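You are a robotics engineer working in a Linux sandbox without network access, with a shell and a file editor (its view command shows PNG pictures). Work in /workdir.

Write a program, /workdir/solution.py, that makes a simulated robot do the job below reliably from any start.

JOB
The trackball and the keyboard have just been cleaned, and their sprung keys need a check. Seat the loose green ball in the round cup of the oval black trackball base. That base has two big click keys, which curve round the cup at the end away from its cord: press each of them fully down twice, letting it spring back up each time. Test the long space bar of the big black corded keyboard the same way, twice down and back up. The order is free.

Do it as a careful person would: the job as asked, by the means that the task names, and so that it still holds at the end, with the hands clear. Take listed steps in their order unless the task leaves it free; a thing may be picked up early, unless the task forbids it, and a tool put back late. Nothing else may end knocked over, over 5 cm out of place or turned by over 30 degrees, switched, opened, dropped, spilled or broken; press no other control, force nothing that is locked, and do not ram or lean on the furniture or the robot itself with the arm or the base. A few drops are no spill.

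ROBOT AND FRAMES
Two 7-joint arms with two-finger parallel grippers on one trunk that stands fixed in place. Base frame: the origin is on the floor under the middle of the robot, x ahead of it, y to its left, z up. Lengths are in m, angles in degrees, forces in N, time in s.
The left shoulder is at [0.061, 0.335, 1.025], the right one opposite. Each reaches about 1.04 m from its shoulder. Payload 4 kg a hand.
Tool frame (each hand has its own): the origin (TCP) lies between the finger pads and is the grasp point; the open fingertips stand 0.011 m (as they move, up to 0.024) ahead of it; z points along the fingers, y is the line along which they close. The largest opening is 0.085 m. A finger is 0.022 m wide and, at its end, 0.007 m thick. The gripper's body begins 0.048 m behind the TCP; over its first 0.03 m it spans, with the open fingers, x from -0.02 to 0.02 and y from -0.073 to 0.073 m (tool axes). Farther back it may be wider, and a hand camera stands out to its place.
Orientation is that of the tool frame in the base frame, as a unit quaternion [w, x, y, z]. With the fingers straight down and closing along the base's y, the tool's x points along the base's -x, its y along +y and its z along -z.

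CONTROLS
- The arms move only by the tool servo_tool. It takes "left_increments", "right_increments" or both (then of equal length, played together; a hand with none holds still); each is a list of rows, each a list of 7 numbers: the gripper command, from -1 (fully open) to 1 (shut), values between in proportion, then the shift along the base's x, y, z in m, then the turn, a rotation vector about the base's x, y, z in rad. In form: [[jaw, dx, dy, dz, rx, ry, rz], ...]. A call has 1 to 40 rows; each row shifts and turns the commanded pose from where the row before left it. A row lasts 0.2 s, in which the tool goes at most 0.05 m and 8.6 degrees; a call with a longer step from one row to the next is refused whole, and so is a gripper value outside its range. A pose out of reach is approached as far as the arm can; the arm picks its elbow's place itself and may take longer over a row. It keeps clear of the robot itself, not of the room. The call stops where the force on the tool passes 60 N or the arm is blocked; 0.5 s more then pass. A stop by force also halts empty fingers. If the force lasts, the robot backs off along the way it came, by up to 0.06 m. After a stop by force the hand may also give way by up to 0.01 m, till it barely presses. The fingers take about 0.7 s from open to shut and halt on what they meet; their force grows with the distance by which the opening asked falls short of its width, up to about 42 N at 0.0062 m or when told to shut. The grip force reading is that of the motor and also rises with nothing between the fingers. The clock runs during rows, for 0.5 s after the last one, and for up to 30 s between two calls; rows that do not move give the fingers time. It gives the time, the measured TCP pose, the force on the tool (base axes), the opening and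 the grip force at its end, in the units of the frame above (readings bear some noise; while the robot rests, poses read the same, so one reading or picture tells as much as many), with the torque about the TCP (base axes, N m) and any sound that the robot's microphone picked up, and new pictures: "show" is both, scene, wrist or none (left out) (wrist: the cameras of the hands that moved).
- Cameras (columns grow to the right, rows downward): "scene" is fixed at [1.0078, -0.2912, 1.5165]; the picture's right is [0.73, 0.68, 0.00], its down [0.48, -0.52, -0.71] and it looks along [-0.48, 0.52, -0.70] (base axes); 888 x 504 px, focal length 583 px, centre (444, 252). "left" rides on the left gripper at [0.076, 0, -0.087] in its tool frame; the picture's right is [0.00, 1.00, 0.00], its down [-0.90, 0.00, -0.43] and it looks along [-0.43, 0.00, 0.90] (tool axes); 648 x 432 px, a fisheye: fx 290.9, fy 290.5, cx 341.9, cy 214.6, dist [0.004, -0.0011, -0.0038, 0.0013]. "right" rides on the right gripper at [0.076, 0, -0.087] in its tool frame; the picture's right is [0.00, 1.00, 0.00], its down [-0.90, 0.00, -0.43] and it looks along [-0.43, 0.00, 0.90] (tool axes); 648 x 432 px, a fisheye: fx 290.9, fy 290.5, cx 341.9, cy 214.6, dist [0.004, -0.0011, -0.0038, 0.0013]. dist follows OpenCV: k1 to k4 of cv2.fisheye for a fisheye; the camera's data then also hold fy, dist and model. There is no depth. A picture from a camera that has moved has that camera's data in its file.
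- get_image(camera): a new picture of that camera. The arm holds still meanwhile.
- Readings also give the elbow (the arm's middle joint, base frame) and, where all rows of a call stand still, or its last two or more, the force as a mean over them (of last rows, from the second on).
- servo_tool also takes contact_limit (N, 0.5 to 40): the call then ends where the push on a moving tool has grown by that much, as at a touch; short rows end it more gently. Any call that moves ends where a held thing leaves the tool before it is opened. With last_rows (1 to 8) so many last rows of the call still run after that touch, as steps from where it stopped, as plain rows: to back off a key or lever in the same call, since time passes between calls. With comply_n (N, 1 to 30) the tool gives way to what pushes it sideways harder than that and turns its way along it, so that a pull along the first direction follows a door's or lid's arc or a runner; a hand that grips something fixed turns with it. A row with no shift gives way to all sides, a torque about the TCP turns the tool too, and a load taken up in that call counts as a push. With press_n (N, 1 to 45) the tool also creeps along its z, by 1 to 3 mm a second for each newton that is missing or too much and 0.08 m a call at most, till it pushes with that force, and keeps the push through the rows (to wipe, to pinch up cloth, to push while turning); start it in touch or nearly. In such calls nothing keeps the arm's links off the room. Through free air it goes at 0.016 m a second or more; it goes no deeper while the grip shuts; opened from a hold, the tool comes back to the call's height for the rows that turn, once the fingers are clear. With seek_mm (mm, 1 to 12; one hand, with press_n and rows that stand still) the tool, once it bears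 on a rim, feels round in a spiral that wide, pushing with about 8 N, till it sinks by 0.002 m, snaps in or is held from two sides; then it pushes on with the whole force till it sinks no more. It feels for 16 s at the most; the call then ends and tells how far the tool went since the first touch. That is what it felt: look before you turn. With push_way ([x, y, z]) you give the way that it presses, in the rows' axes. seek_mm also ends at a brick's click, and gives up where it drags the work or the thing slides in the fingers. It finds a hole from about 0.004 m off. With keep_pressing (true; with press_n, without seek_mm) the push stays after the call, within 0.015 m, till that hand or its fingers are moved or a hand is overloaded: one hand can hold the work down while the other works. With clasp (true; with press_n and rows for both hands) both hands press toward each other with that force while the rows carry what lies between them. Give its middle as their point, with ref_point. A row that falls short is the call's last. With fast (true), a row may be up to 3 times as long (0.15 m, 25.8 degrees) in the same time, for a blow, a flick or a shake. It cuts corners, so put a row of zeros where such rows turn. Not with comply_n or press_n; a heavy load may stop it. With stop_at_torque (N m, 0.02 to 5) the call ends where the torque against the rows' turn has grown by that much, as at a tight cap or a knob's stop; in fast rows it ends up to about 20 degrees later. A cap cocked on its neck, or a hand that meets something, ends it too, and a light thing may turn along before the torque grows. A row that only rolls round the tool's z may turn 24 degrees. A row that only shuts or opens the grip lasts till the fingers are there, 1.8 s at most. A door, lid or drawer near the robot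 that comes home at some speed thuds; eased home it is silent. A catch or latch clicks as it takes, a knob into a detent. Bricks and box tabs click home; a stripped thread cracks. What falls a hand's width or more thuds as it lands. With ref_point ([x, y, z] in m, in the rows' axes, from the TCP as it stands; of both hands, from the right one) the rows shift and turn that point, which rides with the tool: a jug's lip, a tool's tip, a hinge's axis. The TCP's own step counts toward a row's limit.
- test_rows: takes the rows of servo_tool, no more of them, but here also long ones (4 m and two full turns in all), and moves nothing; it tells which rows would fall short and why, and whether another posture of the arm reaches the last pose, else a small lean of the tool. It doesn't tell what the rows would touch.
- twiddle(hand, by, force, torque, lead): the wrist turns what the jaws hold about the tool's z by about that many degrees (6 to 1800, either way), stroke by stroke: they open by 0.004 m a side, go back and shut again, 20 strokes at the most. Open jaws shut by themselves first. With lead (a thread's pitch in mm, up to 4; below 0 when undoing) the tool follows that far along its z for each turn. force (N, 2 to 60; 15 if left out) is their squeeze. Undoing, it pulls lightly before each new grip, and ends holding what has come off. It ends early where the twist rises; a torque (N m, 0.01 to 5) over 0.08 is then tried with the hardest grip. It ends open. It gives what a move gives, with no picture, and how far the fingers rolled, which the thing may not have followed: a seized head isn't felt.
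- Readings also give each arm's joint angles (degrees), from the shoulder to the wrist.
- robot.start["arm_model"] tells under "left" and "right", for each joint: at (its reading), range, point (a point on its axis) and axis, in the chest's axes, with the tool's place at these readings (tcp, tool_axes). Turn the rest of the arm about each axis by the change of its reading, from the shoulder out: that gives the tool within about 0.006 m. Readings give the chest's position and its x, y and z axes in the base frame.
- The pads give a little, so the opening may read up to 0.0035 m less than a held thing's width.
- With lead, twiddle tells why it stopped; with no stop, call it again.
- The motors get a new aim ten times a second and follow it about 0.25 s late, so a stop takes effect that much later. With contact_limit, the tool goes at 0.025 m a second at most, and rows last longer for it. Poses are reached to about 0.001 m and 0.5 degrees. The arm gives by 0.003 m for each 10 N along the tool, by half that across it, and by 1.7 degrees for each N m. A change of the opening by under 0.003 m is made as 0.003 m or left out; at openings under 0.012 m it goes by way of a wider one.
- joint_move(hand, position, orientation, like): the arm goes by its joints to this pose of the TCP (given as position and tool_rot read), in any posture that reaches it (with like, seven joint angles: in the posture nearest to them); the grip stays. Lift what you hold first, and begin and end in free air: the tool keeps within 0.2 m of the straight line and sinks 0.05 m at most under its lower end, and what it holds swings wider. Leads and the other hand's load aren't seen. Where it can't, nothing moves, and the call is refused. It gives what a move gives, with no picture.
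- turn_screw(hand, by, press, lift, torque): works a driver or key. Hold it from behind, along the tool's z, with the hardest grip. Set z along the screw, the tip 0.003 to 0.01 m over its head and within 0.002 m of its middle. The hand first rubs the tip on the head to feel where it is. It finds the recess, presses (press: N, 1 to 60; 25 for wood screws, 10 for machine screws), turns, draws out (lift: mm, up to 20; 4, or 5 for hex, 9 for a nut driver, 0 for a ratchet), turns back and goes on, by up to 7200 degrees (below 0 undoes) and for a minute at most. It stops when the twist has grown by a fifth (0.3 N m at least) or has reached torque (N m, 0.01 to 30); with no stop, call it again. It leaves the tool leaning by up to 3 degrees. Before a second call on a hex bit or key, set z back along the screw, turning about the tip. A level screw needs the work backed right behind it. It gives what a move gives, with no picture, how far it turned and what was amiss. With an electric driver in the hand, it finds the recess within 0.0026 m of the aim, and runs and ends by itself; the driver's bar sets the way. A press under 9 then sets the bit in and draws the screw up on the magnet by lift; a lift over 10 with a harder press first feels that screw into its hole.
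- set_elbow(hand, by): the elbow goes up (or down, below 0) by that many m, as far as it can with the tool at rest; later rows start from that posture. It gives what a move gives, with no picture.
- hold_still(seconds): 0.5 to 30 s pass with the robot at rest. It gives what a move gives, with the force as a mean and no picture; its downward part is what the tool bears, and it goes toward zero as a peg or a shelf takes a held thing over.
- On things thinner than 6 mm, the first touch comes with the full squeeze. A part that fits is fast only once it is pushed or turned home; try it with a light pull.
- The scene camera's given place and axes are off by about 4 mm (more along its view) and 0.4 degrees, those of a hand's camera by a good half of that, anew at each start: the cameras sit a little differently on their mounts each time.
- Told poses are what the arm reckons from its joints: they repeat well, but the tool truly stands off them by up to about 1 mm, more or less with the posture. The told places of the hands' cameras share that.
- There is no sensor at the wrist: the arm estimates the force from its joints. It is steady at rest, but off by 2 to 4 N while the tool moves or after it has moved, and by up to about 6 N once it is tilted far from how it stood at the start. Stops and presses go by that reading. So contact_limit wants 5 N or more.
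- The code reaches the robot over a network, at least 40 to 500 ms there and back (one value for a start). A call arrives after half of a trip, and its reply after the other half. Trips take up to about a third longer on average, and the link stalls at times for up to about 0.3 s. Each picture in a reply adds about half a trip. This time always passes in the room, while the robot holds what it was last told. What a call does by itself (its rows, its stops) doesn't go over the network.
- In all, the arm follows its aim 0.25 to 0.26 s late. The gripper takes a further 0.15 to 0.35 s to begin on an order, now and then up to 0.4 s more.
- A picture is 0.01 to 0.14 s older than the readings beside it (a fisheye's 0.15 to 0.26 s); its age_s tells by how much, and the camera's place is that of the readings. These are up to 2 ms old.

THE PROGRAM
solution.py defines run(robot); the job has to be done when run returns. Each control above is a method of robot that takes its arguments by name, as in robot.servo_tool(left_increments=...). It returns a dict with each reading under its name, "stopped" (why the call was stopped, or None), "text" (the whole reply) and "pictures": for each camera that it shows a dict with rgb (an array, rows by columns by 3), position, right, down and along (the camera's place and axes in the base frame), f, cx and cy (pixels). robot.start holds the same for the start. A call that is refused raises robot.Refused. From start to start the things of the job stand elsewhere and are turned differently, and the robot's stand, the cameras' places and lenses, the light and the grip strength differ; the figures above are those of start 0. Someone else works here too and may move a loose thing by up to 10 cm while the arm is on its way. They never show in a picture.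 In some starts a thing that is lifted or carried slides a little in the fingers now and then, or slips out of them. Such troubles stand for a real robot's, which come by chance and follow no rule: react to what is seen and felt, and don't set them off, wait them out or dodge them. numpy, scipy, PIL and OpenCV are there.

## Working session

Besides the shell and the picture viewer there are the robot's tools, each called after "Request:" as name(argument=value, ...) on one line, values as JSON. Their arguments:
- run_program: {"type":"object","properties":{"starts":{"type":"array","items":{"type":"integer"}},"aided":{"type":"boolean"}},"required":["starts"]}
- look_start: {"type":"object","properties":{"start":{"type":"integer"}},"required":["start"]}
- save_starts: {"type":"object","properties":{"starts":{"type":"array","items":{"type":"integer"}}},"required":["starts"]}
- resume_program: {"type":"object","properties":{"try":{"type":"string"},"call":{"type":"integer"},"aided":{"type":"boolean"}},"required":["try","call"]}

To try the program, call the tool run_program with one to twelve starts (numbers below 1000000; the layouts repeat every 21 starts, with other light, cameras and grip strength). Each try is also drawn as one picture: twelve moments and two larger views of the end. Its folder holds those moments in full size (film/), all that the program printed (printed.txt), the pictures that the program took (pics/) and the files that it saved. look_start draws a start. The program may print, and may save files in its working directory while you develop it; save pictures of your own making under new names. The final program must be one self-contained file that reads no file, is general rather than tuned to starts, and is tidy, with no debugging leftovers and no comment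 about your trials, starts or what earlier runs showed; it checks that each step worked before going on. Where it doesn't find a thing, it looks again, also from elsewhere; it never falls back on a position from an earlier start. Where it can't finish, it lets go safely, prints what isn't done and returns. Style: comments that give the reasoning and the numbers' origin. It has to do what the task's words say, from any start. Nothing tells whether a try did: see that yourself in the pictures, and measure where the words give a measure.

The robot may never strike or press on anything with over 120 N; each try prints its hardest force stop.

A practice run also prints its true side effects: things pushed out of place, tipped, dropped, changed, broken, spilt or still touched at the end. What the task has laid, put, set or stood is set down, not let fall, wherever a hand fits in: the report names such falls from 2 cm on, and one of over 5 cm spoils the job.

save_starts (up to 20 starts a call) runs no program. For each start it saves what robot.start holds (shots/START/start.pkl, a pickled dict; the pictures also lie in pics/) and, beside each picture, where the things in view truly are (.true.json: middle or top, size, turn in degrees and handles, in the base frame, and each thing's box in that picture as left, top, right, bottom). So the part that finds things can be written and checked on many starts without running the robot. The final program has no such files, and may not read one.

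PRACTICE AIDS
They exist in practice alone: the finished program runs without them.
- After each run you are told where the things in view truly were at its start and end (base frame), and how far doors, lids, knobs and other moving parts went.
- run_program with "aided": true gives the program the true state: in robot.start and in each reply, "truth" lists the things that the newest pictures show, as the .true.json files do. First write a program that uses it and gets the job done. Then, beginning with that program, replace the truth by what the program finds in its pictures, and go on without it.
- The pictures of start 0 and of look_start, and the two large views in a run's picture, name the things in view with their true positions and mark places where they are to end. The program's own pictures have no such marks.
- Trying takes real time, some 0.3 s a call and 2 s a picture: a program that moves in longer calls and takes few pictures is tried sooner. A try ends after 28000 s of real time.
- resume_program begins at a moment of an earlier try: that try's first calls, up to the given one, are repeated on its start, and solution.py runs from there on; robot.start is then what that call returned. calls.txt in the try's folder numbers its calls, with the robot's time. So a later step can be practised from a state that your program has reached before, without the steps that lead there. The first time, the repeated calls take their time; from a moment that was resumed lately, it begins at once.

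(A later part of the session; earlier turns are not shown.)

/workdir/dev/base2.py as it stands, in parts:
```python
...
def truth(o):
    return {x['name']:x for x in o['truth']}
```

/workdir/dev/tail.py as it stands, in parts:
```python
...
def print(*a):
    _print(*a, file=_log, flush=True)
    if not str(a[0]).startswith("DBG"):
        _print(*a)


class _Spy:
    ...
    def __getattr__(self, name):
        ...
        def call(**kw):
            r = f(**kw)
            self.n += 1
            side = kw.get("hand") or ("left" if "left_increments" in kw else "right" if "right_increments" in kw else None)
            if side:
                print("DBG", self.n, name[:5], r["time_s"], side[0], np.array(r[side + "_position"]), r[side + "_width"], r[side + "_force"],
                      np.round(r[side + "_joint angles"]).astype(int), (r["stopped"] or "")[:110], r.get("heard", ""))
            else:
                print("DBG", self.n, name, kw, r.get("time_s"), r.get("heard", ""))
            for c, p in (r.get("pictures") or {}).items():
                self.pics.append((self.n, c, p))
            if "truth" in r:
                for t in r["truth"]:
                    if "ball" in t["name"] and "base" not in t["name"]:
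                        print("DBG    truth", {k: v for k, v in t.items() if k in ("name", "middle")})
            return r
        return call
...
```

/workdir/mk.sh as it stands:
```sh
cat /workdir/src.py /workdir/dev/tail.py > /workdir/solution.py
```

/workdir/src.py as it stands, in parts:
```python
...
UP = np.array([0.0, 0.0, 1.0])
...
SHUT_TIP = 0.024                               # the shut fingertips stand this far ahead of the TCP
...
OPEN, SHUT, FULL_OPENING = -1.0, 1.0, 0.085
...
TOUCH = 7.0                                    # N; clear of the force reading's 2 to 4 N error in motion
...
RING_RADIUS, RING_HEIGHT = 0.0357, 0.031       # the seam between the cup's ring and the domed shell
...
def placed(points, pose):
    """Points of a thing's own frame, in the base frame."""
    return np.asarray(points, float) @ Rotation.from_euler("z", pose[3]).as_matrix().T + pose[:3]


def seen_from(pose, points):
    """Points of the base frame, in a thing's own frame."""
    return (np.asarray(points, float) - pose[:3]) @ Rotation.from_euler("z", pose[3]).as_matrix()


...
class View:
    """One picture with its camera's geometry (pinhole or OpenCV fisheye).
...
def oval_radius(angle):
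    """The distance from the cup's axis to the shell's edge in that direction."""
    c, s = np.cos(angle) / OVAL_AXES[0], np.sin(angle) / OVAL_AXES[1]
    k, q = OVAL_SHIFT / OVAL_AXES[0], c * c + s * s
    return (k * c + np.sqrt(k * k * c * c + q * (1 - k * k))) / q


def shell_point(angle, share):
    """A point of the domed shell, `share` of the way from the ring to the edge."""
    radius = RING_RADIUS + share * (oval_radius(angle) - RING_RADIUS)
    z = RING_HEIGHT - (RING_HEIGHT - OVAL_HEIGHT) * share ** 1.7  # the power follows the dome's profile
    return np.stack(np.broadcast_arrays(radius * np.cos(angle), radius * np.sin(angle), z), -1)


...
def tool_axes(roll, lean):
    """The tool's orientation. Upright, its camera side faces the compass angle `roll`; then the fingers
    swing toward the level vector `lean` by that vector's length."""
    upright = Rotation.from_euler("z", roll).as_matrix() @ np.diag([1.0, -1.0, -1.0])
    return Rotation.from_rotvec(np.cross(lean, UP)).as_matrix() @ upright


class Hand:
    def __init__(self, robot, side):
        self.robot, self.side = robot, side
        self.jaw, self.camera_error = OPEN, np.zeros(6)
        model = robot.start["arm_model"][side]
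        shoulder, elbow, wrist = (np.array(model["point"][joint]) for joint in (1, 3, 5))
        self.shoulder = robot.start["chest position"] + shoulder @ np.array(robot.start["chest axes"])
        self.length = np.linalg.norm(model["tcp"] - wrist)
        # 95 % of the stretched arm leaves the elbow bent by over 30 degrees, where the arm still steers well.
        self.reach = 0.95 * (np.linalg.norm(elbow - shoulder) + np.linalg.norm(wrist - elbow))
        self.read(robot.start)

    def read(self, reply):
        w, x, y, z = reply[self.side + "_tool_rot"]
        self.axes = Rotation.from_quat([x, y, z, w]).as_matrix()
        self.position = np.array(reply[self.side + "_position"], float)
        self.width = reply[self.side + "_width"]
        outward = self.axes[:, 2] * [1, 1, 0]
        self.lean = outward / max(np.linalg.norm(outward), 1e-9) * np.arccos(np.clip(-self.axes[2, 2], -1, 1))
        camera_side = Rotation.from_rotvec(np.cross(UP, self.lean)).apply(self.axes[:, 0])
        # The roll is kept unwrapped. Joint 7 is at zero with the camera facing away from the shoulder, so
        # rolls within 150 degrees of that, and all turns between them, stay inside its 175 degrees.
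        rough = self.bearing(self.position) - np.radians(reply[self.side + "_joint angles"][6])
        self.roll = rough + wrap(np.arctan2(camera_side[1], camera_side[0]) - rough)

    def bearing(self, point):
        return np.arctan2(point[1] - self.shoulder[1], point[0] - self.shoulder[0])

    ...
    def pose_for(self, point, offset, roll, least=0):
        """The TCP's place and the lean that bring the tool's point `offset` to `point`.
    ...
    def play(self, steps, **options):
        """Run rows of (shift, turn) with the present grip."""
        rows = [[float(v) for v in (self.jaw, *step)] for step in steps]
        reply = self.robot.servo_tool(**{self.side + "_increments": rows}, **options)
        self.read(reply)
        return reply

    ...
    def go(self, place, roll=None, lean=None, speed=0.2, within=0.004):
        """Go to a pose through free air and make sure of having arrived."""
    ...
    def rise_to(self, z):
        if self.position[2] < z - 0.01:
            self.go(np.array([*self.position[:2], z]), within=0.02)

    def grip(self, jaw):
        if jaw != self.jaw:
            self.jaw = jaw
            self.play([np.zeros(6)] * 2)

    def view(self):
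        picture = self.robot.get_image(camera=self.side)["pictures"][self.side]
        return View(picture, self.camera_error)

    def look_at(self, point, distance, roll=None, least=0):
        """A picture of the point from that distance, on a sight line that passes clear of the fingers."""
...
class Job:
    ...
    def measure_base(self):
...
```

View /workdir/runs/006_start0/film.png

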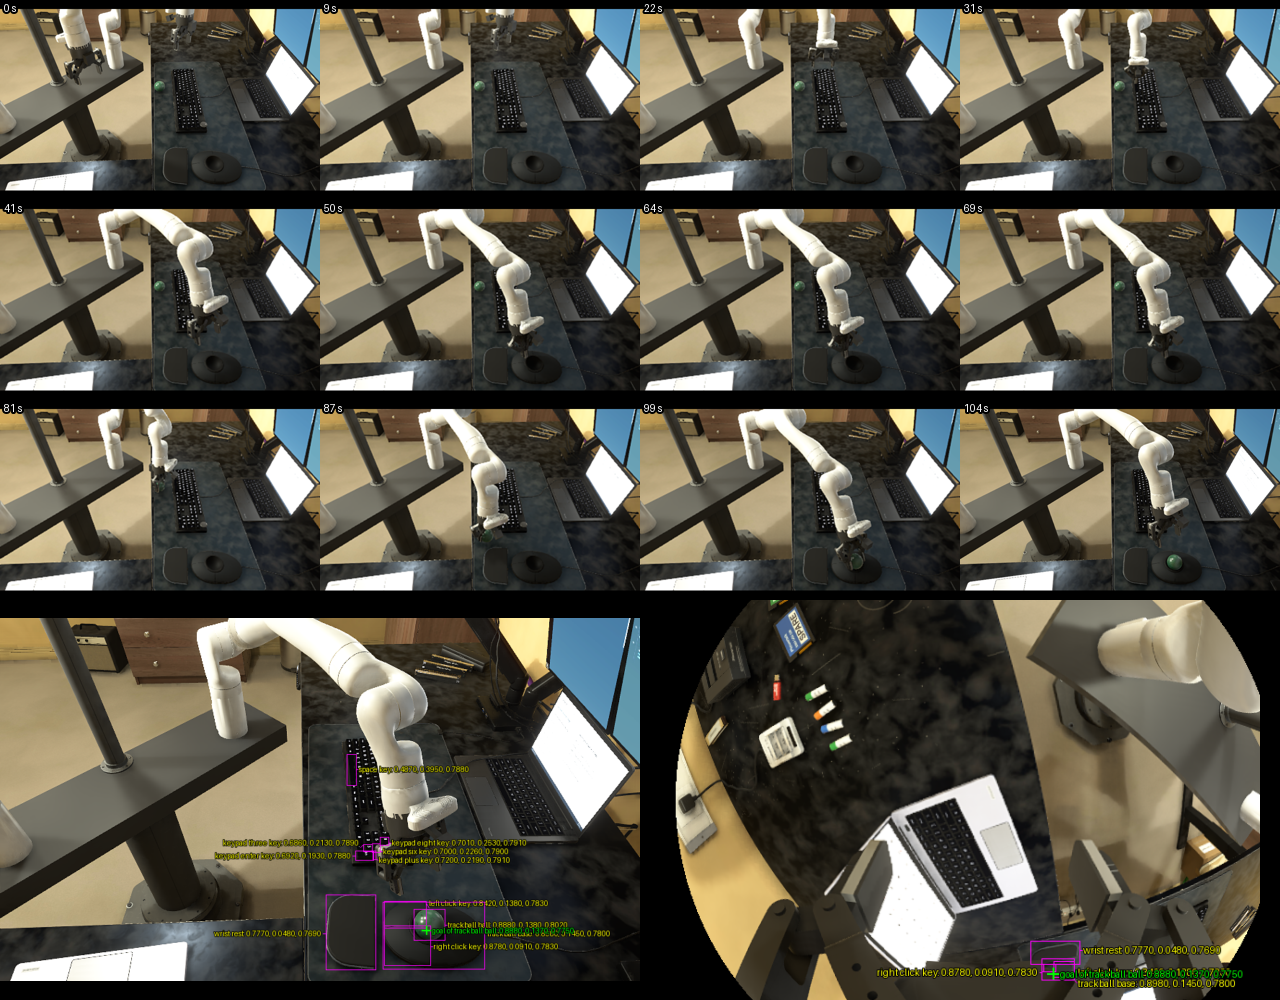

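```bash
cd /workdir && python3 - <<'E'
s=open('/workdir/src.py').read()
s=s.replace('''        self.read(robot.start)
''','''        self.sense = np.sign(model["axis"][6][2])  # the way in which joint 7 turns the hanging tool
        self.read(robot.start)
''')
s=s.replace('''rough = self.bearing(self.position) - np.radians(reply''','''rough = self.bearing(self.position) + self.sense * np.radians(reply''')
s=s.replace('''    def view(self):
        picture = self.robot.get_image(camera=self.side)["pictures"][self.side]
        return View(picture, self.camera_error)
''','''    def view(self):
        # The picture is up to 0.26 s older than the pose told with it, so the arm has to be at rest by then.
        self.read(self.robot.hold_still(seconds=0.5))
        return View(self.robot.get_image(camera=self.side)["pictures"][self.side], self.camera_error)
''')
open('/workdir/src.py','w').write(s)
E
sed -i 's/            side = kw.get("hand") or (/            side = kw.get("hand") or (/' dev/tail.py
python3 - <<'E'
s=open('/workdir/dev/tail.py').read()
s=s.replace('''                        print("DBG    truth", {k: v for k, v in t.items() if k in ("name", "middle")})
''','''                        if name != "hold_still":
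                            print("DBG    truth ball", t.get("centre"))
                    if abs(t.get("now", 0)) > 1e-4:
                        print("DBG    truth", t["name"], t["now"])
''').replace('''            else:
                print("DBG", self.n, name, kw''','''            elif name != "hold_still" or r.get("heard"):
                print("DBG", self.n, name, kw''')
open('/workdir/dev/tail.py','w').write(s)
E
cat > dev/exp1.py <<'E'


def dome_height(pts, base):
    q = seen_from(base, pts)
    r, a = np.hypot(q[:, 0], q[:, 1]), np.arctan2(q[:, 1], q[:, 0])
    share = np.clip((r - RING_RADIUS) / (oval_radius(a) - RING_RADIUS), 0, 1)
    return q[:, 2] - shell_point(a, share)[:, 2]


def exp_click(self):
    hand = self.hand
    self.measure_base()
    hand.grip(SHUT)
    for angle in np.radians([143, 217]):
        spot = placed(shell_point(angle, 0.5), self.base)
        roll = hand.bearing(spot)
        top, lean = hand.pose_for(spot, [0, 0, SHUT_TIP], roll, least=15)
        tip = np.array([[x, y, SHUT_TIP] for x in np.linspace(-.011, .011, 9) for y in (-.007, 0, .007)]) @ tool_axes(roll, lean).T + top
        top = top - dome_height(tip, self.base).min() * UP
        print("DBG top", top, np.degrees(np.linalg.norm(lean)))
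        hand.go(top + 0.04 * UP, roll, lean)
        for style in (0, 1, 2) * 4:
            hand.go(top + 0.010 * UP, roll, lean, speed=0.08, within=0.0015)
            r = hand.play([[0, 0, -0.0015, 0, 0, 0]] * 14, contact_limit=TOUCH)
            d = hand.position[2] - top[2]
            if style == 0:
                r2 = hand.play([[0, 0, 0.025, 0, 0, 0]])
            elif style == 1:
                r2 = hand.play([[0, 0, 0.004, 0, 0, 0]] * 4)
            else:
                r2 = hand.play([[0, 0, 0.045, 0, 0, 0]])
            print("DBG EXP", style, round(1000 * d, 1), r.get("heard"), r2.get("heard"))
        hand.go(top + 0.005 * UP, roll, lean, speed=0.08, within=0.0015)
        r = hand.play(([[0, 0, -0.002, 0, 0, 0]] * 4 + [[0] * 6] * 2 + [[0, 0, 0.002, 0, 0, 0]] * 4 + [[0] * 6] * 2) * 3)
        print("DBG EXP triple", r.get("heard"))
        hand.rise_to(top[2] + 0.04)


Job.test_click_keys = exp_click
Job.seat_ball = lambda self: None
E
cat src.py dev/exp1.py dev/tail.py > solution.py
```

```text
(no output)
```

Request:
run_program(starts=[2,6], aided=true)

```text
start 2: the program ran to its end; ended at 209 s after 115 calls; force stops 0; side effects: none; picture: runs/007_start2/film.png
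truly, at the start (base frame, m): trackball ball middle [0.467, 0.372, 0.791], turned 93.0 degrees; trackball cup top [0.958, 0.137, 0.775], turned -45.0 degrees; right click key middle [0.948, 0.092, 0.783], slid to -0.0 (shut 0.0, open 0.001); left click key middle [0.912, 0.138, 0.783], slid to -0.0 (shut 0.0, open 0.001); space key middle [0.558, 0.395, 0.788], slid to -0.0 (shut 0.0, open 0.004); alt key middle [0.508, 0.447, 0.788], slid to -0.0 (shut 0.0, open 0.004); system key middle [0.492, 0.464, 0.788], slid to -0.0 (shut 0.0, open 0.004); letter z key middle [0.517, 0.465, 0.789], slid to -0.0 (shut 0.0, open 0.004); letter x key middle [0.53, 0.451, 0.789], slid to -0.0 (shut 0.0, open 0.004); control key middle [0.476, 0.481, 0.788], slid to -0.0 (shut 0.0, open 0.004); letter c key middle [0.544, 0.438, 0.789], slid to -0.0 (shut 0.0, open 0.004); shift key middle [0.496, 0.488, 0.789], slid to -0.0 (shut 0.0, open 0.004); letter s key middle [0.538, 0.471, 0.79], slid to -0.0 (shut 0.0, open 0.004); letter a key middle [0.525, 0.485, 0.79], slid to -0.0 (shut 0.0, open 0.004); letter v key middle [0.557, 0.424, 0.789], slid to -0.0 (shut 0.0, open 0.004); letter d key middle [0.551, 0.458, 0.79], slid to -0.0 (shut 0.0, open 0.004)
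truly, at the end (base frame, m): trackball ball middle [0.467, 0.372, 0.791], turned 93.0 degrees; trackball cup top [0.96, 0.137, 0.775], turned -45.0 degrees; right click key middle [0.949, 0.092, 0.783], slid to -0.0 (shut 0.0, open 0.001); left click key middle [0.913, 0.137, 0.783], slid to -0.0 (shut 0.0, open 0.001); space key middle [0.558, 0.395, 0.788], slid to -0.0 (shut 0.0, open 0.004); trackball base middle [0.97, 0.145, 0.78], turned -52.0 degrees; wrist rest middle [0.848, 0.048, 0.769], turned -52.0 degrees; row seven pad one middle [1.027, 0.04, 0.778], slid to -0.0 (shut 0.0, open 0.002); row six pad one middle [1.05, 0.057, 0.778], slid to -0.0 (shut 0.0, open 0.002); row seven pad two middle [1.042, 0.021, 0.778], slid to -0.0 (shut 0.0, open 0.002); row five pad one middle [1.073, 0.074, 0.778], slid to -0.0 (shut 0.0, open 0.002); row six pad two middle [1.065, 0.037, 0.778], slid to -0.0 (shut 0.0, open 0.002); row seven pad three middle [1.056, 0.001, 0.778], slid to -0.0 (shut 0.0, open 0.002); row five pad two middle [1.088, 0.054, 0.778], slid to -0.0 (shut 0.0, open 0.002); row six pad three middle [1.079, 0.018, 0.778], slid to -0.0 (shut 0.0, open 0.002); row four pad one middle [1.096, 0.09, 0.778], slid to -0.0 (shut 0.0, open 0.002)
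truly, parts that move: right click key slides from 0 (shut) to 1 (open) mm: -0 at the start, -0 to 1.2 on the way, -0 at the end; left click key slides from 0 (shut) to 1 (open) mm: -0 at the start, -0 to 1.2 on the way, -0 at the end; space key slides from 0 (shut) to 4 (open) mm: -0 at the start, -0 to -0 on the way, -0 at the end; alt key slides from 0 (shut) to 4 (open) mm: -0 at the start, -0 to -0 on the way, -0 at the end; system key slides from 0 (shut) to 4 (open) mm: -0 at the start, -0 to -0 on the way, -0 at the end; letter z key slides from 0 (shut) to 4 (open) mm: -0 at the start, -0 to -0 on the way, -0 at the end; letter x key slides from 0 (shut) to 4 (open) mm: -0 at the start, -0 to -0 on the way, -0 at the end; control key slides from 0 (shut) to 4 (open) mm: -0 at the start, -0 to -0 on the way, -0 at the end
done: space bar
done: click keys
done: ball

start 6: the program ran to its end; ended at 198 s after 104 calls; force stops 0; side effects: none; picture: runs/007_start6/film.png
truly, at the start (base frame, m): trackball ball middle [0.492, -0.135, 0.791], turned 124.0 degrees; trackball cup top [0.674, -0.532, 0.775], turned -90.0 degrees; right click key middle [0.635, -0.556, 0.783], slid to -0.0 (shut 0.0, open 0.001); left click key middle [0.642, -0.498, 0.783], slid to -0.0 (shut 0.0, open 0.001); space key middle [0.574, -0.065, 0.788], slid to -0.0 (shut 0.0, open 0.004); wrist rest middle [0.533, -0.516, 0.769], turned -97.0 degrees; row seven pad one middle [0.655, -0.648, 0.778], slid to -0.0 (shut 0.0, open 0.002); row seven pad two middle [0.651, -0.672, 0.778], slid to -0.0 (shut 0.0, open 0.002); row seven pad three middle [0.647, -0.696, 0.778], slid to -0.0 (shut 0.0, open 0.002); row seven pad four middle [0.643, -0.72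, 0.778], slid to -0.0 (shut 0.0, open 0.002); row seven pad five middle [0.639, -0.744, 0.778], slid to -0.0 (shut 0.0, open 0.002); row six pad one middle [0.683, -0.653, 0.778], slid to -0.0 (shut 0.0, open 0.002); row six pad two middle [0.679, -0.677, 0.778], slid to -0.0 (shut 0.0, open 0.002); row six pad three middle [0.675, -0.701, 0.778], slid to -0.0 (shut 0.0, open 0.002); row seven pad six middle [0.635, -0.768, 0.778], slid to -0.0 (shut 0.0, open 0.002); row six pad four middle [0.671, -0.725, 0.778], slid to -0.0 (shut 0.0, open 0.002)
truly, at the end (base frame, m): trackball ball middle [0.492, -0.135, 0.791], turned 124.0 degrees; trackball cup top [0.675, -0.532, 0.775], turned -90.0 degrees; right click key middle [0.636, -0.556, 0.783], slid to -0.0 (shut 0.0, open 0.001); left click key middle [0.643, -0.498, 0.783], slid to -0.0 (shut 0.0, open 0.001); space key middle [0.574, -0.065, 0.788], slid to -0.0 (shut 0.0, open 0.004); trackball base middle [0.688, -0.533, 0.78], turned -97.0 degrees; row seven pad one middle [0.655, -0.648, 0.778], slid to -0.0 (shut 0.0, open 0.002); wrist rest middle [0.533, -0.516, 0.769], turned -97.0 degrees; row six pad one middle [0.683, -0.653, 0.778], slid to -0.0 (shut 0.0, open 0.002); row seven pad two middle [0.651, -0.672, 0.778], slid to -0.0 (shut 0.0, open 0.002); row six pad two middle [0.679, -0.677, 0.778], slid to -0.0 (shut 0.0, open 0.002); row five pad one middle [0.711, -0.658, 0.778], slid to -0.0 (shut 0.0, open 0.002); row seven pad three middle [0.647, -0.696, 0.778], slid to -0.0 (shut 0.0, open 0.002); row five pad two middle [0.707, -0.682, 0.778], slid to -0.0 (shut 0.0, open 0.002); row six pad three middle [0.675, -0.701, 0.778], slid to -0.0 (shut 0.0, open 0.002); row four pad one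 middle [0.739, -0.662, 0.778], slid to -0.0 (shut 0.0, open 0.002)
truly, parts that move: right click key slides from 0 (shut) to 1 (open) mm: -0 at the start, -0 to 1.2 on the way, -0 at the end; left click key slides from 0 (shut) to 1 (open) mm: -0 at the start, -0 to 1.2 on the way, -0 at the end; space key slides from 0 (shut) to 4 (open) mm: -0 at the start, -0 to -0 on the way, -0 at the end; row seven pad one slides from 0 (shut) to 2 (open) mm: -0 at the start, -0 to -0 on the way, -0 at the end; row seven pad two slides from 0 (shut) to 2 (open) mm: -0 at the start, -0 to -0 on the way, -0 at the end; row seven pad three slides from 0 (shut) to 2 (open) mm: -0 at the start, -0 to -0 on the way, -0 at the end; row seven pad four slides from 0 (shut) to 2 (open) mm: -0 at the start, -0 to -0 on the way, -0 at the end; row seven pad five slides from 0 (shut) to 2 (open) mm: -0 at the start, -0 to -0 on the way, -0 at the end
done: space bar
done: click keys
done: ball
```

```bash
cd /workdir && for s in 2 6; do grep -E "EXP|top|cal|base|desk|press" runs/007_start$s/log.txt | cut -c1-150; done; grep -n -m12 -A3 "DBG top" runs/007_start2/log.txt | cut -c1-200 | head; grep -c "truth.*click key" runs/007_start2/log.txt;  grep "truth.*key" runs/007_start*/log.txt | sort | uniq -c
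```

```text
DBG base fit 0.37547207222619644
DBG cal [ 0.5582  0.395   0.7949 -0.8103] [-0.0011  0.0007  0.0003 -0.0007  0.     -0.0064]
DBG press None click -2.9
DBG press None click -2.1
DBG desk 0.7634
DBG base [0.9572 0.1361 0.7634 0.6618] 0.20928727365337801 0.5843555715509577
DBG base [0.9585 0.1373 0.7634 0.6755] 0.3324955597974736 0.5497366923317615
DBG top [0.8929 0.1386 0.81  ] 31.0
DBG 29 servo 56.6 l [0.8924 0.1392 0.8087] 0.0 [-1.4, -1.0, 2.4] [13 70  0 38  0 41  1] stopped in row 12 (left hand): the force on the tool changed b
DBG EXP 0 -1.3 click None
DBG 32 servo 61.4 l [0.8929 0.1394 0.8091] 0.0 [-2.2, -2.4, 2.3] [12 70  0 38  0 42  1] stopped in row 13 (left hand): the force on the tool changed b
DBG EXP 1 -0.9 click None
DBG 35 servo 66.4 l [0.893  0.1384 0.809 ] 0.0 [-2.5, -2.2, 4.0] [12 70 -1 37  0 42  1] stopped in row 12 (left hand): the force on the tool changed b
DBG EXP 2 -1.0 click None
DBG 39 servo 72.0 l [0.8925 0.1389 0.8086] 0.0 [-1.2, -0.4, 3.2] [13 70  0 38  0 41  0] stopped in row 12 (left hand): the force on the tool changed b
DBG EXP 0 -1.4 click None
DBG 43 servo 78.8 l [0.8933 0.1393 0.8091] 0.0 [0.4, -1.0, 4.2] [13 70  0 37  0 42  1] stopped in row 12 (left hand): the force on the tool changed by
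DBG EXP 1 -0.9 click None
DBG 46 servo 84.2 l [0.8928 0.1383 0.8087] 0.0 [-0.1, 0.1, 2.0] [13 70  0 38  0 42  0] stopped in row 12 (left hand): the force on the tool changed by
DBG EXP 2 -1.3 click None
DBG 50 servo 89.7 l [0.8928 0.1389 0.8089] 0.0 [0.9, -0.3, 1.2] [13 70  0 38  0 42  1] stopped in row 13 (left hand): the force on the tool changed by
DBG EXP 0 -1.1 click None
DBG 55 servo 96.5 l [0.8925 0.1392 0.8086] 0.0 [0.7, 0.1, 1.6] [13 70  0 37  0 42  1] stopped in row 14 (left hand): the force on the tool changed by 
DBG EXP 1 -1.4 click, click None
DBG 58 servo 102.3 l [0.893  0.1382 0.8089] 0.0 [-1.6, -3.0, 0.4] [13 70  0 38  0 41  0] stopped in row 12 (left hand): the force on the tool changed 
DBG EXP 2 -1.1 click None
DBG 61 servo 107.3 l [0.8939 0.1385 0.8099] 0.0 [-0.4, 0.6, 1.2] [13 70  0 37  0 42  0] stopped in row 13 (left hand): the force on the tool changed b
DBG EXP 0 -0.1 click None
DBG 64 servo 112.2 l [0.8926 0.1392 0.8088] 0.0 [-1.4, 0.5, 2.5] [13 70  0 38  0 41  1] stopped in row 13 (left hand): the force on the tool changed b
DBG EXP 1 -1.2 click None
DBG 67 servo 117.5 l [0.8928 0.1389 0.8088] 0.0 [-1.2, -2.0, 2.0] [13 70  0 38  0 41  0] stopped in row 13 (left hand): the force on the tool changed 
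DBG EXP 2 -1.2 click None
DBG EXP triple click, click, click, click
DBG top [0.9298 0.0897 0.8175] 42.0
DBG EXP 0 -4.0 click None
DBG 77 servo 138.7 l [0.9298 0.0885 0.8137] 0.0 [-0.2, -2.5, 2.3] [15 72 -1 39  0 26  1] stopped in row 14 (left hand): the force on the tool changed 
DBG EXP 1 -3.8 click click, click
DBG 80 servo 144.5 l [0.9301 0.0888 0.8138] 0.0 [0.3, -3.4, 2.5] [15 72 -1 38  0 27  1] stopped in row 14 (left hand): the force on the tool changed b
DBG EXP 2 -3.7 click click
DBG 84 servo 150.5 l [0.9306 0.0892 0.8143] 0.0 [-1.2, -2.2, 3.2] [15 72 -1 38  0 27  1] stopped in row 14 (left hand): the force on the tool changed 
DBG EXP 0 -3.2 click click
DBG EXP 1 -4.2 click None
DBG EXP 2 -4.1 click None
DBG 93 servo 167.6 l [0.9299 0.0888 0.814 ] 0.0 [0.1, -1.1, 0.9] [15 72 -1 39  0 27  1] stopped in row 14 (left hand): the force on the tool changed b
DBG EXP 0 -3.5 click None
DBG 97 servo 173.5 l [0.9301 0.0891 0.8141] 0.0 [-1.5, -0.8, 3.3] [15 73 -1 37  0 29  1] stopped in row 14 (left hand): the force on the tool changed 
DBG EXP 1 -3.4 click click
DBG 100 servo 179.0 l [0.9299 0.089  0.814 ] 0.0 [-0.5, -2.1, 1.2] [15 72 -1 38  0 27  1] stopped in row 14 (left hand): the force on the tool changed
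DBG EXP 2 -3.5 click None
DBG 104 servo 186.7 l [0.9302 0.0887 0.814 ] 0.0 [2.6, -2.2, 3.3] [15 72 -1 38  0 27  1] stopped in row 14 (left hand): the force on the tool changed 
DBG EXP 0 -3.5 click click
DBG EXP 1 -4.2 click click, click
DBG 110 servo 197.7 l [0.9306 0.0886 0.8138] 0.0 [1.5, -3.2, 2.1] [15 72  0 39  0 27  0] stopped in row 14 (left hand): the force on the tool changed 
DBG EXP 2 -3.7 click click
DBG EXP triple click
DBG base fit 0.35039693579792597
DBG cal [ 0.5743 -0.0652  0.7914 -1.5975] [ 0.0018 -0.0007 -0.0003 -0.0029  0.0021 -0.003 ]
DBG press None click 1.6
DBG press None click 1.2
DBG desk 0.7637999999999999
DBG base [ 0.6746 -0.5321  0.7638  6.1385] 0.3170862235405134 0.6391563385954447
DBG top [ 0.6309 -0.4923  0.8148] 14.999999999999998
DBG 26 servo 54.2 r [ 0.631  -0.4916  0.8119] 0.0 [0.5, -1.0, 2.9] [-23  44 -11  91  14  32 -11] stopped in row 13 (right hand): the force on the tool
DBG EXP 0 -2.9 click, click None
DBG 29 servo 59.0 r [ 0.6319 -0.4925  0.8125] 0.0 [1.3, -1.1, 1.9] [-23  44 -11  90  14  32 -11] stopped in row 13 (right hand): the force on the tool
DBG EXP 1 -2.3 click None
DBG 32 servo 64.4 r [ 0.6305 -0.4911  0.8118] 0.0 [0.4, -0.7, 4.1] [-23  44 -11  91  14  31 -10] stopped in row 13 (right hand): the force on the tool
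DBG EXP 2 -3.0 click None
DBG 35 servo 70.2 r [ 0.6305 -0.4922  0.8119] 0.0 [0.2, -1.8, 1.9] [-22  44 -10  91  14  31 -10] stopped in row 13 (right hand): the force on the tool
DBG EXP 0 -2.9 click, click None
DBG 38 servo 74.9 r [ 0.6313 -0.4925  0.8121] 0.0 [1.2, -0.5, 2.5] [-22  44 -10  91  13  31 -10] stopped in row 13 (right hand): the force on the tool
DBG EXP 1 -2.7 click None
DBG 41 servo 81.0 r [ 0.6303 -0.4925  0.8116] 0.0 [0.4, -1.0, 2.7] [-22  44 -10  91  13  31 -10] stopped in row 13 (right hand): the force on the tool
DBG EXP 2 -3.2 click None
DBG 44 servo 86.2 r [ 0.6308 -0.4919  0.8119] 0.0 [1.3, -1.6, 2.4] [-22  44 -10  90  12  32  -9] stopped in row 13 (right hand): the force on the tool
DBG EXP 0 -2.9 click None
DBG 47 servo 90.9 r [ 0.6313 -0.4929  0.812 ] 0.0 [2.3, -2.5, 3.0] [-22  44 -10  91  12  31  -9] stopped in row 12 (right hand): the force on the tool
DBG EXP 1 -2.8 click None
DBG 50 servo 96.5 r [ 0.6309 -0.4921  0.8118] 0.0 [0.7, -1.5, 2.7] [-22  44  -9  91  12  31 -10] stopped in row 13 (right hand): the force on the tool
DBG EXP 2 -3.0 click None
DBG 53 servo 101.4 r [ 0.631  -0.4919  0.812 ] 0.0 [0.4, -1.6, 2.5] [-22  44  -9  91  12  31  -9] stopped in row 12 (right hand): the force on the too
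DBG EXP 0 -2.8 click None
DBG 56 servo 106.3 r [ 0.6308 -0.4919  0.812 ] 0.0 [0.5, 1.4, 3.6] [-21  44  -9  91  12  31  -9] stopped in row 13 (right hand): the force on the tool
DBG EXP 1 -2.8 click None
DBG 59 servo 111.8 r [ 0.6309 -0.4914  0.8119] 0.0 [1.8, -0.6, 0.8] [-21  44  -9  91  12  31  -8] stopped in row 13 (right hand): the force on the too
DBG EXP 2 -2.9 click None
DBG EXP triple click, click, click, click
DBG top [ 0.6218 -0.5556  0.8154] 14.999999999999998
DBG 66 servo 129.4 r [ 0.6215 -0.5557  0.8121] 0.0 [0.9, -0.8, 3.7] [-26  45  -7  88   9  33  -6] stopped in row 13 (right hand): the force on the too
DBG EXP 0 -3.3 click None
DBG 69 servo 134.5 r [ 0.6222 -0.5551  0.8121] 0.0 [0.0, -1.6, 1.9] [-26  45  -7  88   9  33  -6] stopped in row 14 (right hand): the force on the too
DBG EXP 1 -3.3 click None
DBG 72 servo 139.8 r [ 0.6218 -0.5559  0.8121] 0.0 [1.2, -1.8, 2.9] [-26  45  -7  88   8  32  -6] stopped in row 13 (right hand): the force on the too
DBG EXP 2 -3.3 click None
DBG 75 servo 144.9 r [ 0.6226 -0.5557  0.8123] 0.0 [1.2, -2.8, 5.0] [-27  45  -7  88   8  32  -5] stopped in row 14 (right hand): the force on the too
DBG EXP 0 -3.1 click None
DBG 78 servo 149.8 r [ 0.622  -0.5555  0.8121] 0.0 [1.5, -3.0, 3.6] [-26  45  -6  88   8  33  -6] stopped in row 13 (right hand): the force on the too
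DBG EXP 1 -3.3 click None
DBG 81 servo 155.0 r [ 0.6219 -0.5553  0.8121] 0.0 [2.3, -0.9, 3.8] [-26  45  -6  88   8  33  -6] stopped in row 12 (right hand): the force on the too
DBG EXP 2 -3.3 click None
DBG 84 servo 160.1 r [ 0.6222 -0.5557  0.8121] 0.0 [1.6, -0.4, 2.1] [-26  45  -6  88   7  33  -5] stopped in row 14 (right hand): the force on the too
DBG EXP 0 -3.3 click None
DBG 87 servo 165.2 r [ 0.6214 -0.5561  0.8117] 0.0 [1.7, -1.9, 4.3] [-26  45  -6  88   7  33  -5] stopped in row 14 (right hand): the force on the too
DBG EXP 1 -3.7 click None
DBG 90 servo 170.8 r [ 0.6225 -0.5557  0.8123] 0.0 [0.7, -2.7, 3.8] [-26  45  -6  88   7  32  -5] stopped in row 14 (right hand): the force on the too
DBG EXP 2 -3.1 click None
DBG 93 servo 176.1 r [ 0.6223 -0.5558  0.8119] 0.0 [0.1, -1.9, 2.3] [-26  45  -6  88   7  33  -4] stopped in row 14 (right hand): the force on the too
DBG EXP 0 -3.5 click None
DBG 96 servo 181.2 r [ 0.6221 -0.5556  0.8118] 0.0 [1.1, -3.1, 1.6] [-25  45  -5  88   7  32  -5] stopped in row 14 (right hand): the force on the too
DBG EXP 1 -3.6 click None
DBG 99 servo 186.6 r [ 0.6218 -0.5561  0.8118] 0.0 [0.0, -3.3, 2.9] [-25  45  -5  88   6  32  -5] stopped in row 13 (right hand): the force on the too
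DBG EXP 2 -3.6 click None
DBG EXP triple click, click, click
74:DBG top [0.8929 0.1386 0.81  ] 31.0
75-DBG 27 servo 52.7 l [0.8934 0.138  0.8511] 0.0 [0.0, -1.2, 3.4] [13 68  0 34  0 47  0]  
76-DBG    truth ball [0.467, 0.372, 0.791]
77-DBG    truth ball None
--
235:DBG top [0.9298 0.0897 0.8175] 42.0
236-DBG 72 servo 129.1 l [0.9303 0.0893 0.8595] 0.0 [0.8, -0.9, -2.1] [15 69  0 37  0 32  0]  
237-DBG    truth ball [0.467, 0.372, 0.791]
238-DBG    truth ball None
24
     12 runs/007_start2/log.txt:DBG    truth left click key 0.0012
     12 runs/007_start2/log.txt:DBG    truth right click key 0.0012
     12 runs/007_start6/log.txt:DBG    truth left click key 0.0012
     12 runs/007_start6/log.txt:DBG    truth right click key 0.0012
```

```bash
cd /workdir && python3 - <<'E'
s=open('dev/exp1.py').read()
a=s.index("        for style in (0, 1, 2) * 4:"); b=s.index("        hand.rise_to(top[2] + 0.04)")
s=s[:a]+'''        bottom = None
        for style in "ABCDE" * 6:
            hand.go(top + 0.008 * UP, roll, lean, speed=0.08, within=0.002)
            lift = [0, 0, 0.025, 0, 0, 0]
            r2 = {}
            if style == "A":
                r = hand.play([[0] * 6] * 2, press_n=8, push_way=[0, 0, -1], keep_pressing=True)
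            elif style == "B":
                r = hand.play([[0, 0, -0.005, 0, 0, 0]] * 4 + [lift], contact_limit=6, last_rows=1)
            elif style == "C":
                r = hand.play([[0, 0, -0.005, 0, 0, 0]] * 4, contact_limit=6)
                bottom = hand.position[2]
            elif style == "D":
                r = hand.play([[0, 0, bottom - 0.002 - hand.position[2], 0, 0, 0]])
            elif style == "E":
                r = hand.play([[0] * 6] * 2, press_n=14, push_way=[0, 0, -1])
            d = hand.position[2] - top[2]
            if style != "B":
                r2 = hand.play([lift])
            print("DBG EXP", style, round(1000 * d, 1), r[hand.side + "_force"], r.get("heard"), "|", r2.get("heard"), (r["stopped"] or "")[:20])
            if style in "AE" and not hasattr(self, style):
                setattr(self, style, 1)
                print("DBG TEXT", r["text"][-400:])
'''+s[b:]
open('dev/exp1.py','w').write(s)
E
cat src.py dev/exp1.py dev/tail.py > solution.py
```

```text
(no output)
```

Request:
run_program(starts=[2,6], aided=true)

```text
start 2: the program ran to its end; ended at 253 s after 212 calls; force stops 0; side effects: none; picture: runs/008_start2/film.png
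truly, at the start (base frame, m): trackball ball middle [0.467, 0.372, 0.791], turned 93.0 degrees; trackball cup top [0.958, 0.137, 0.775], turned -45.0 degrees; right click key middle [0.948, 0.092, 0.783], slid to -0.0 (shut 0.0, open 0.001); left click key middle [0.912, 0.138, 0.783], slid to -0.0 (shut 0.0, open 0.001); space key middle [0.558, 0.395, 0.788], slid to -0.0 (shut 0.0, open 0.004); alt key middle [0.508, 0.447, 0.788], slid to -0.0 (shut 0.0, open 0.004); system key middle [0.492, 0.464, 0.788], slid to -0.0 (shut 0.0, open 0.004); letter z key middle [0.517, 0.465, 0.789], slid to -0.0 (shut 0.0, open 0.004); letter x key middle [0.53, 0.451, 0.789], slid to -0.0 (shut 0.0, open 0.004); control key middle [0.476, 0.481, 0.788], slid to -0.0 (shut 0.0, open 0.004); letter c key middle [0.544, 0.438, 0.789], slid to -0.0 (shut 0.0, open 0.004); shift key middle [0.496, 0.488, 0.789], slid to -0.0 (shut 0.0, open 0.004); letter s key middle [0.538, 0.471, 0.79], slid to -0.0 (shut 0.0, open 0.004); letter a key middle [0.525, 0.485, 0.79], slid to -0.0 (shut 0.0, open 0.004); letter v key middle [0.557, 0.424, 0.789], slid to -0.0 (shut 0.0, open 0.004); letter d key middle [0.551, 0.458, 0.79], slid to -0.0 (shut 0.0, open 0.004)
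truly, at the end (base frame, m): trackball ball middle [0.467, 0.372, 0.791], turned 93.0 degrees; trackball cup top [0.96, 0.137, 0.775], turned -45.0 degrees; right click key middle [0.95, 0.092, 0.783], slid to -0.0 (shut 0.0, open 0.001); left click key middle [0.914, 0.138, 0.783], slid to -0.0 (shut 0.0, open 0.001); space key middle [0.558, 0.395, 0.788], slid to -0.0 (shut 0.0, open 0.004); trackball base middle [0.97, 0.145, 0.78], turned -52.0 degrees; wrist rest middle [0.848, 0.048, 0.769], turned -52.0 degrees; row seven pad one middle [1.027, 0.04, 0.778], slid to -0.0 (shut 0.0, open 0.002); row six pad one middle [1.05, 0.057, 0.778], slid to -0.0 (shut 0.0, open 0.002); row seven pad two middle [1.042, 0.021, 0.778], slid to -0.0 (shut 0.0, open 0.002); row six pad two middle [1.065, 0.037, 0.778], slid to -0.0 (shut 0.0, open 0.002); row five pad one middle [1.073, 0.074, 0.778], slid to -0.0 (shut 0.0, open 0.002); row seven pad three middle [1.056, 0.001, 0.778], slid to -0.0 (shut 0.0, open 0.002); row five pad two middle [1.088, 0.054, 0.778], slid to -0.0 (shut 0.0, open 0.002); row six pad three middle [1.079, 0.018, 0.778], slid to -0.0 (shut 0.0, open 0.002); row four pad one middle [1.096, 0.09, 0.778], slid to -0.0 (shut 0.0, open 0.002)
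truly, parts that move: right click key slides from 0 (shut) to 1 (open) mm: -0 at the start, -0 to 1.2 on the way, -0 at the end; left click key slides from 0 (shut) to 1 (open) mm: -0 at the start, -0 to 1.2 on the way, -0 at the end; space key slides from 0 (shut) to 4 (open) mm: -0 at the start, -0 to -0 on the way, -0 at the end; alt key slides from 0 (shut) to 4 (open) mm: -0 at the start, -0 to -0 on the way, -0 at the end; system key slides from 0 (shut) to 4 (open) mm: -0 at the start, -0 to -0 on the way, -0 at the end; letter z key slides from 0 (shut) to 4 (open) mm: -0 at the start, -0 to -0 on the way, -0 at the end; letter x key slides from 0 (shut) to 4 (open) mm: -0 at the start, -0 to -0 on the way, -0 at the end; control key slides from 0 (shut) to 4 (open) mm: -0 at the start, -0 to -0 on the way, -0 at the end
done: space bar
done: click keys
done: ball

start 6: the program ran to its end; ended at 219 s after 197 calls; force stops 0; side effects: none; picture: runs/008_start6/film.png
truly, at the start (base frame, m): trackball ball middle [0.492, -0.135, 0.791], turned 124.0 degrees; trackball cup top [0.674, -0.532, 0.775], turned -90.0 degrees; right click key middle [0.635, -0.556, 0.783], slid to -0.0 (shut 0.0, open 0.001); left click key middle [0.642, -0.498, 0.783], slid to -0.0 (shut 0.0, open 0.001); space key middle [0.574, -0.065, 0.788], slid to -0.0 (shut 0.0, open 0.004); wrist rest middle [0.533, -0.516, 0.769], turned -97.0 degrees; row seven pad one middle [0.655, -0.648, 0.778], slid to -0.0 (shut 0.0, open 0.002); row seven pad two middle [0.651, -0.672, 0.778], slid to -0.0 (shut 0.0, open 0.002); row seven pad three middle [0.647, -0.696, 0.778], slid to -0.0 (shut 0.0, open 0.002); row seven pad four middle [0.643, -0.72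, 0.778], slid to -0.0 (shut 0.0, open 0.002); row seven pad five middle [0.639, -0.744, 0.778], slid to -0.0 (shut 0.0, open 0.002); row six pad one middle [0.683, -0.653, 0.778], slid to -0.0 (shut 0.0, open 0.002); row six pad two middle [0.679, -0.677, 0.778], slid to -0.0 (shut 0.0, open 0.002); row six pad three middle [0.675, -0.701, 0.778], slid to -0.0 (shut 0.0, open 0.002); row seven pad six middle [0.635, -0.768, 0.778], slid to -0.0 (shut 0.0, open 0.002); row six pad four middle [0.671, -0.725, 0.778], slid to -0.0 (shut 0.0, open 0.002)
truly, at the end (base frame, m): trackball ball middle [0.492, -0.135, 0.791], turned 124.0 degrees; trackball cup top [0.675, -0.532, 0.775], turned -90.0 degrees; right click key middle [0.636, -0.556, 0.783], slid to -0.0 (shut 0.0, open 0.001); left click key middle [0.643, -0.498, 0.783], slid to -0.0 (shut 0.0, open 0.001); space key middle [0.574, -0.065, 0.788], slid to -0.0 (shut 0.0, open 0.004); trackball base middle [0.688, -0.533, 0.78], turned -97.0 degrees; row seven pad one middle [0.655, -0.648, 0.778], slid to -0.0 (shut 0.0, open 0.002); wrist rest middle [0.533, -0.516, 0.769], turned -97.0 degrees; row six pad one middle [0.683, -0.653, 0.778], slid to -0.0 (shut 0.0, open 0.002); row seven pad two middle [0.651, -0.672, 0.778], slid to -0.0 (shut 0.0, open 0.002); row six pad two middle [0.679, -0.677, 0.778], slid to -0.0 (shut 0.0, open 0.002); row five pad one middle [0.711, -0.658, 0.778], slid to -0.0 (shut 0.0, open 0.002); row seven pad three middle [0.647, -0.696, 0.778], slid to -0.0 (shut 0.0, open 0.002); row five pad two middle [0.707, -0.682, 0.778], slid to -0.0 (shut 0.0, open 0.002); row six pad three middle [0.675, -0.701, 0.778], slid to -0.0 (shut 0.0, open 0.002); row four pad one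 middle [0.739, -0.662, 0.778], slid to -0.0 (shut 0.0, open 0.002)
truly, parts that move: right click key slides from 0 (shut) to 1 (open) mm: -0 at the start, -0 to 1.2 on the way, -0 at the end; left click key slides from 0 (shut) to 1 (open) mm: -0 at the start, -0 to 1.2 on the way, -0 at the end; space key slides from 0 (shut) to 4 (open) mm: -0 at the start, -0 to -0 on the way, -0 at the end; row seven pad one slides from 0 (shut) to 2 (open) mm: -0 at the start, -0 to -0 on the way, -0 at the end; row seven pad two slides from 0 (shut) to 2 (open) mm: -0 at the start, -0 to -0 on the way, -0 at the end; row seven pad three slides from 0 (shut) to 2 (open) mm: -0 at the start, -0 to -0 on the way, -0 at the end; row seven pad four slides from 0 (shut) to 2 (open) mm: -0 at the start, -0 to -0 on the way, -0 at the end; row seven pad five slides from 0 (shut) to 2 (open) mm: -0 at the start, -0 to -0 on the way, -0 at the end
done: space bar
done: click keys
done: ball
```

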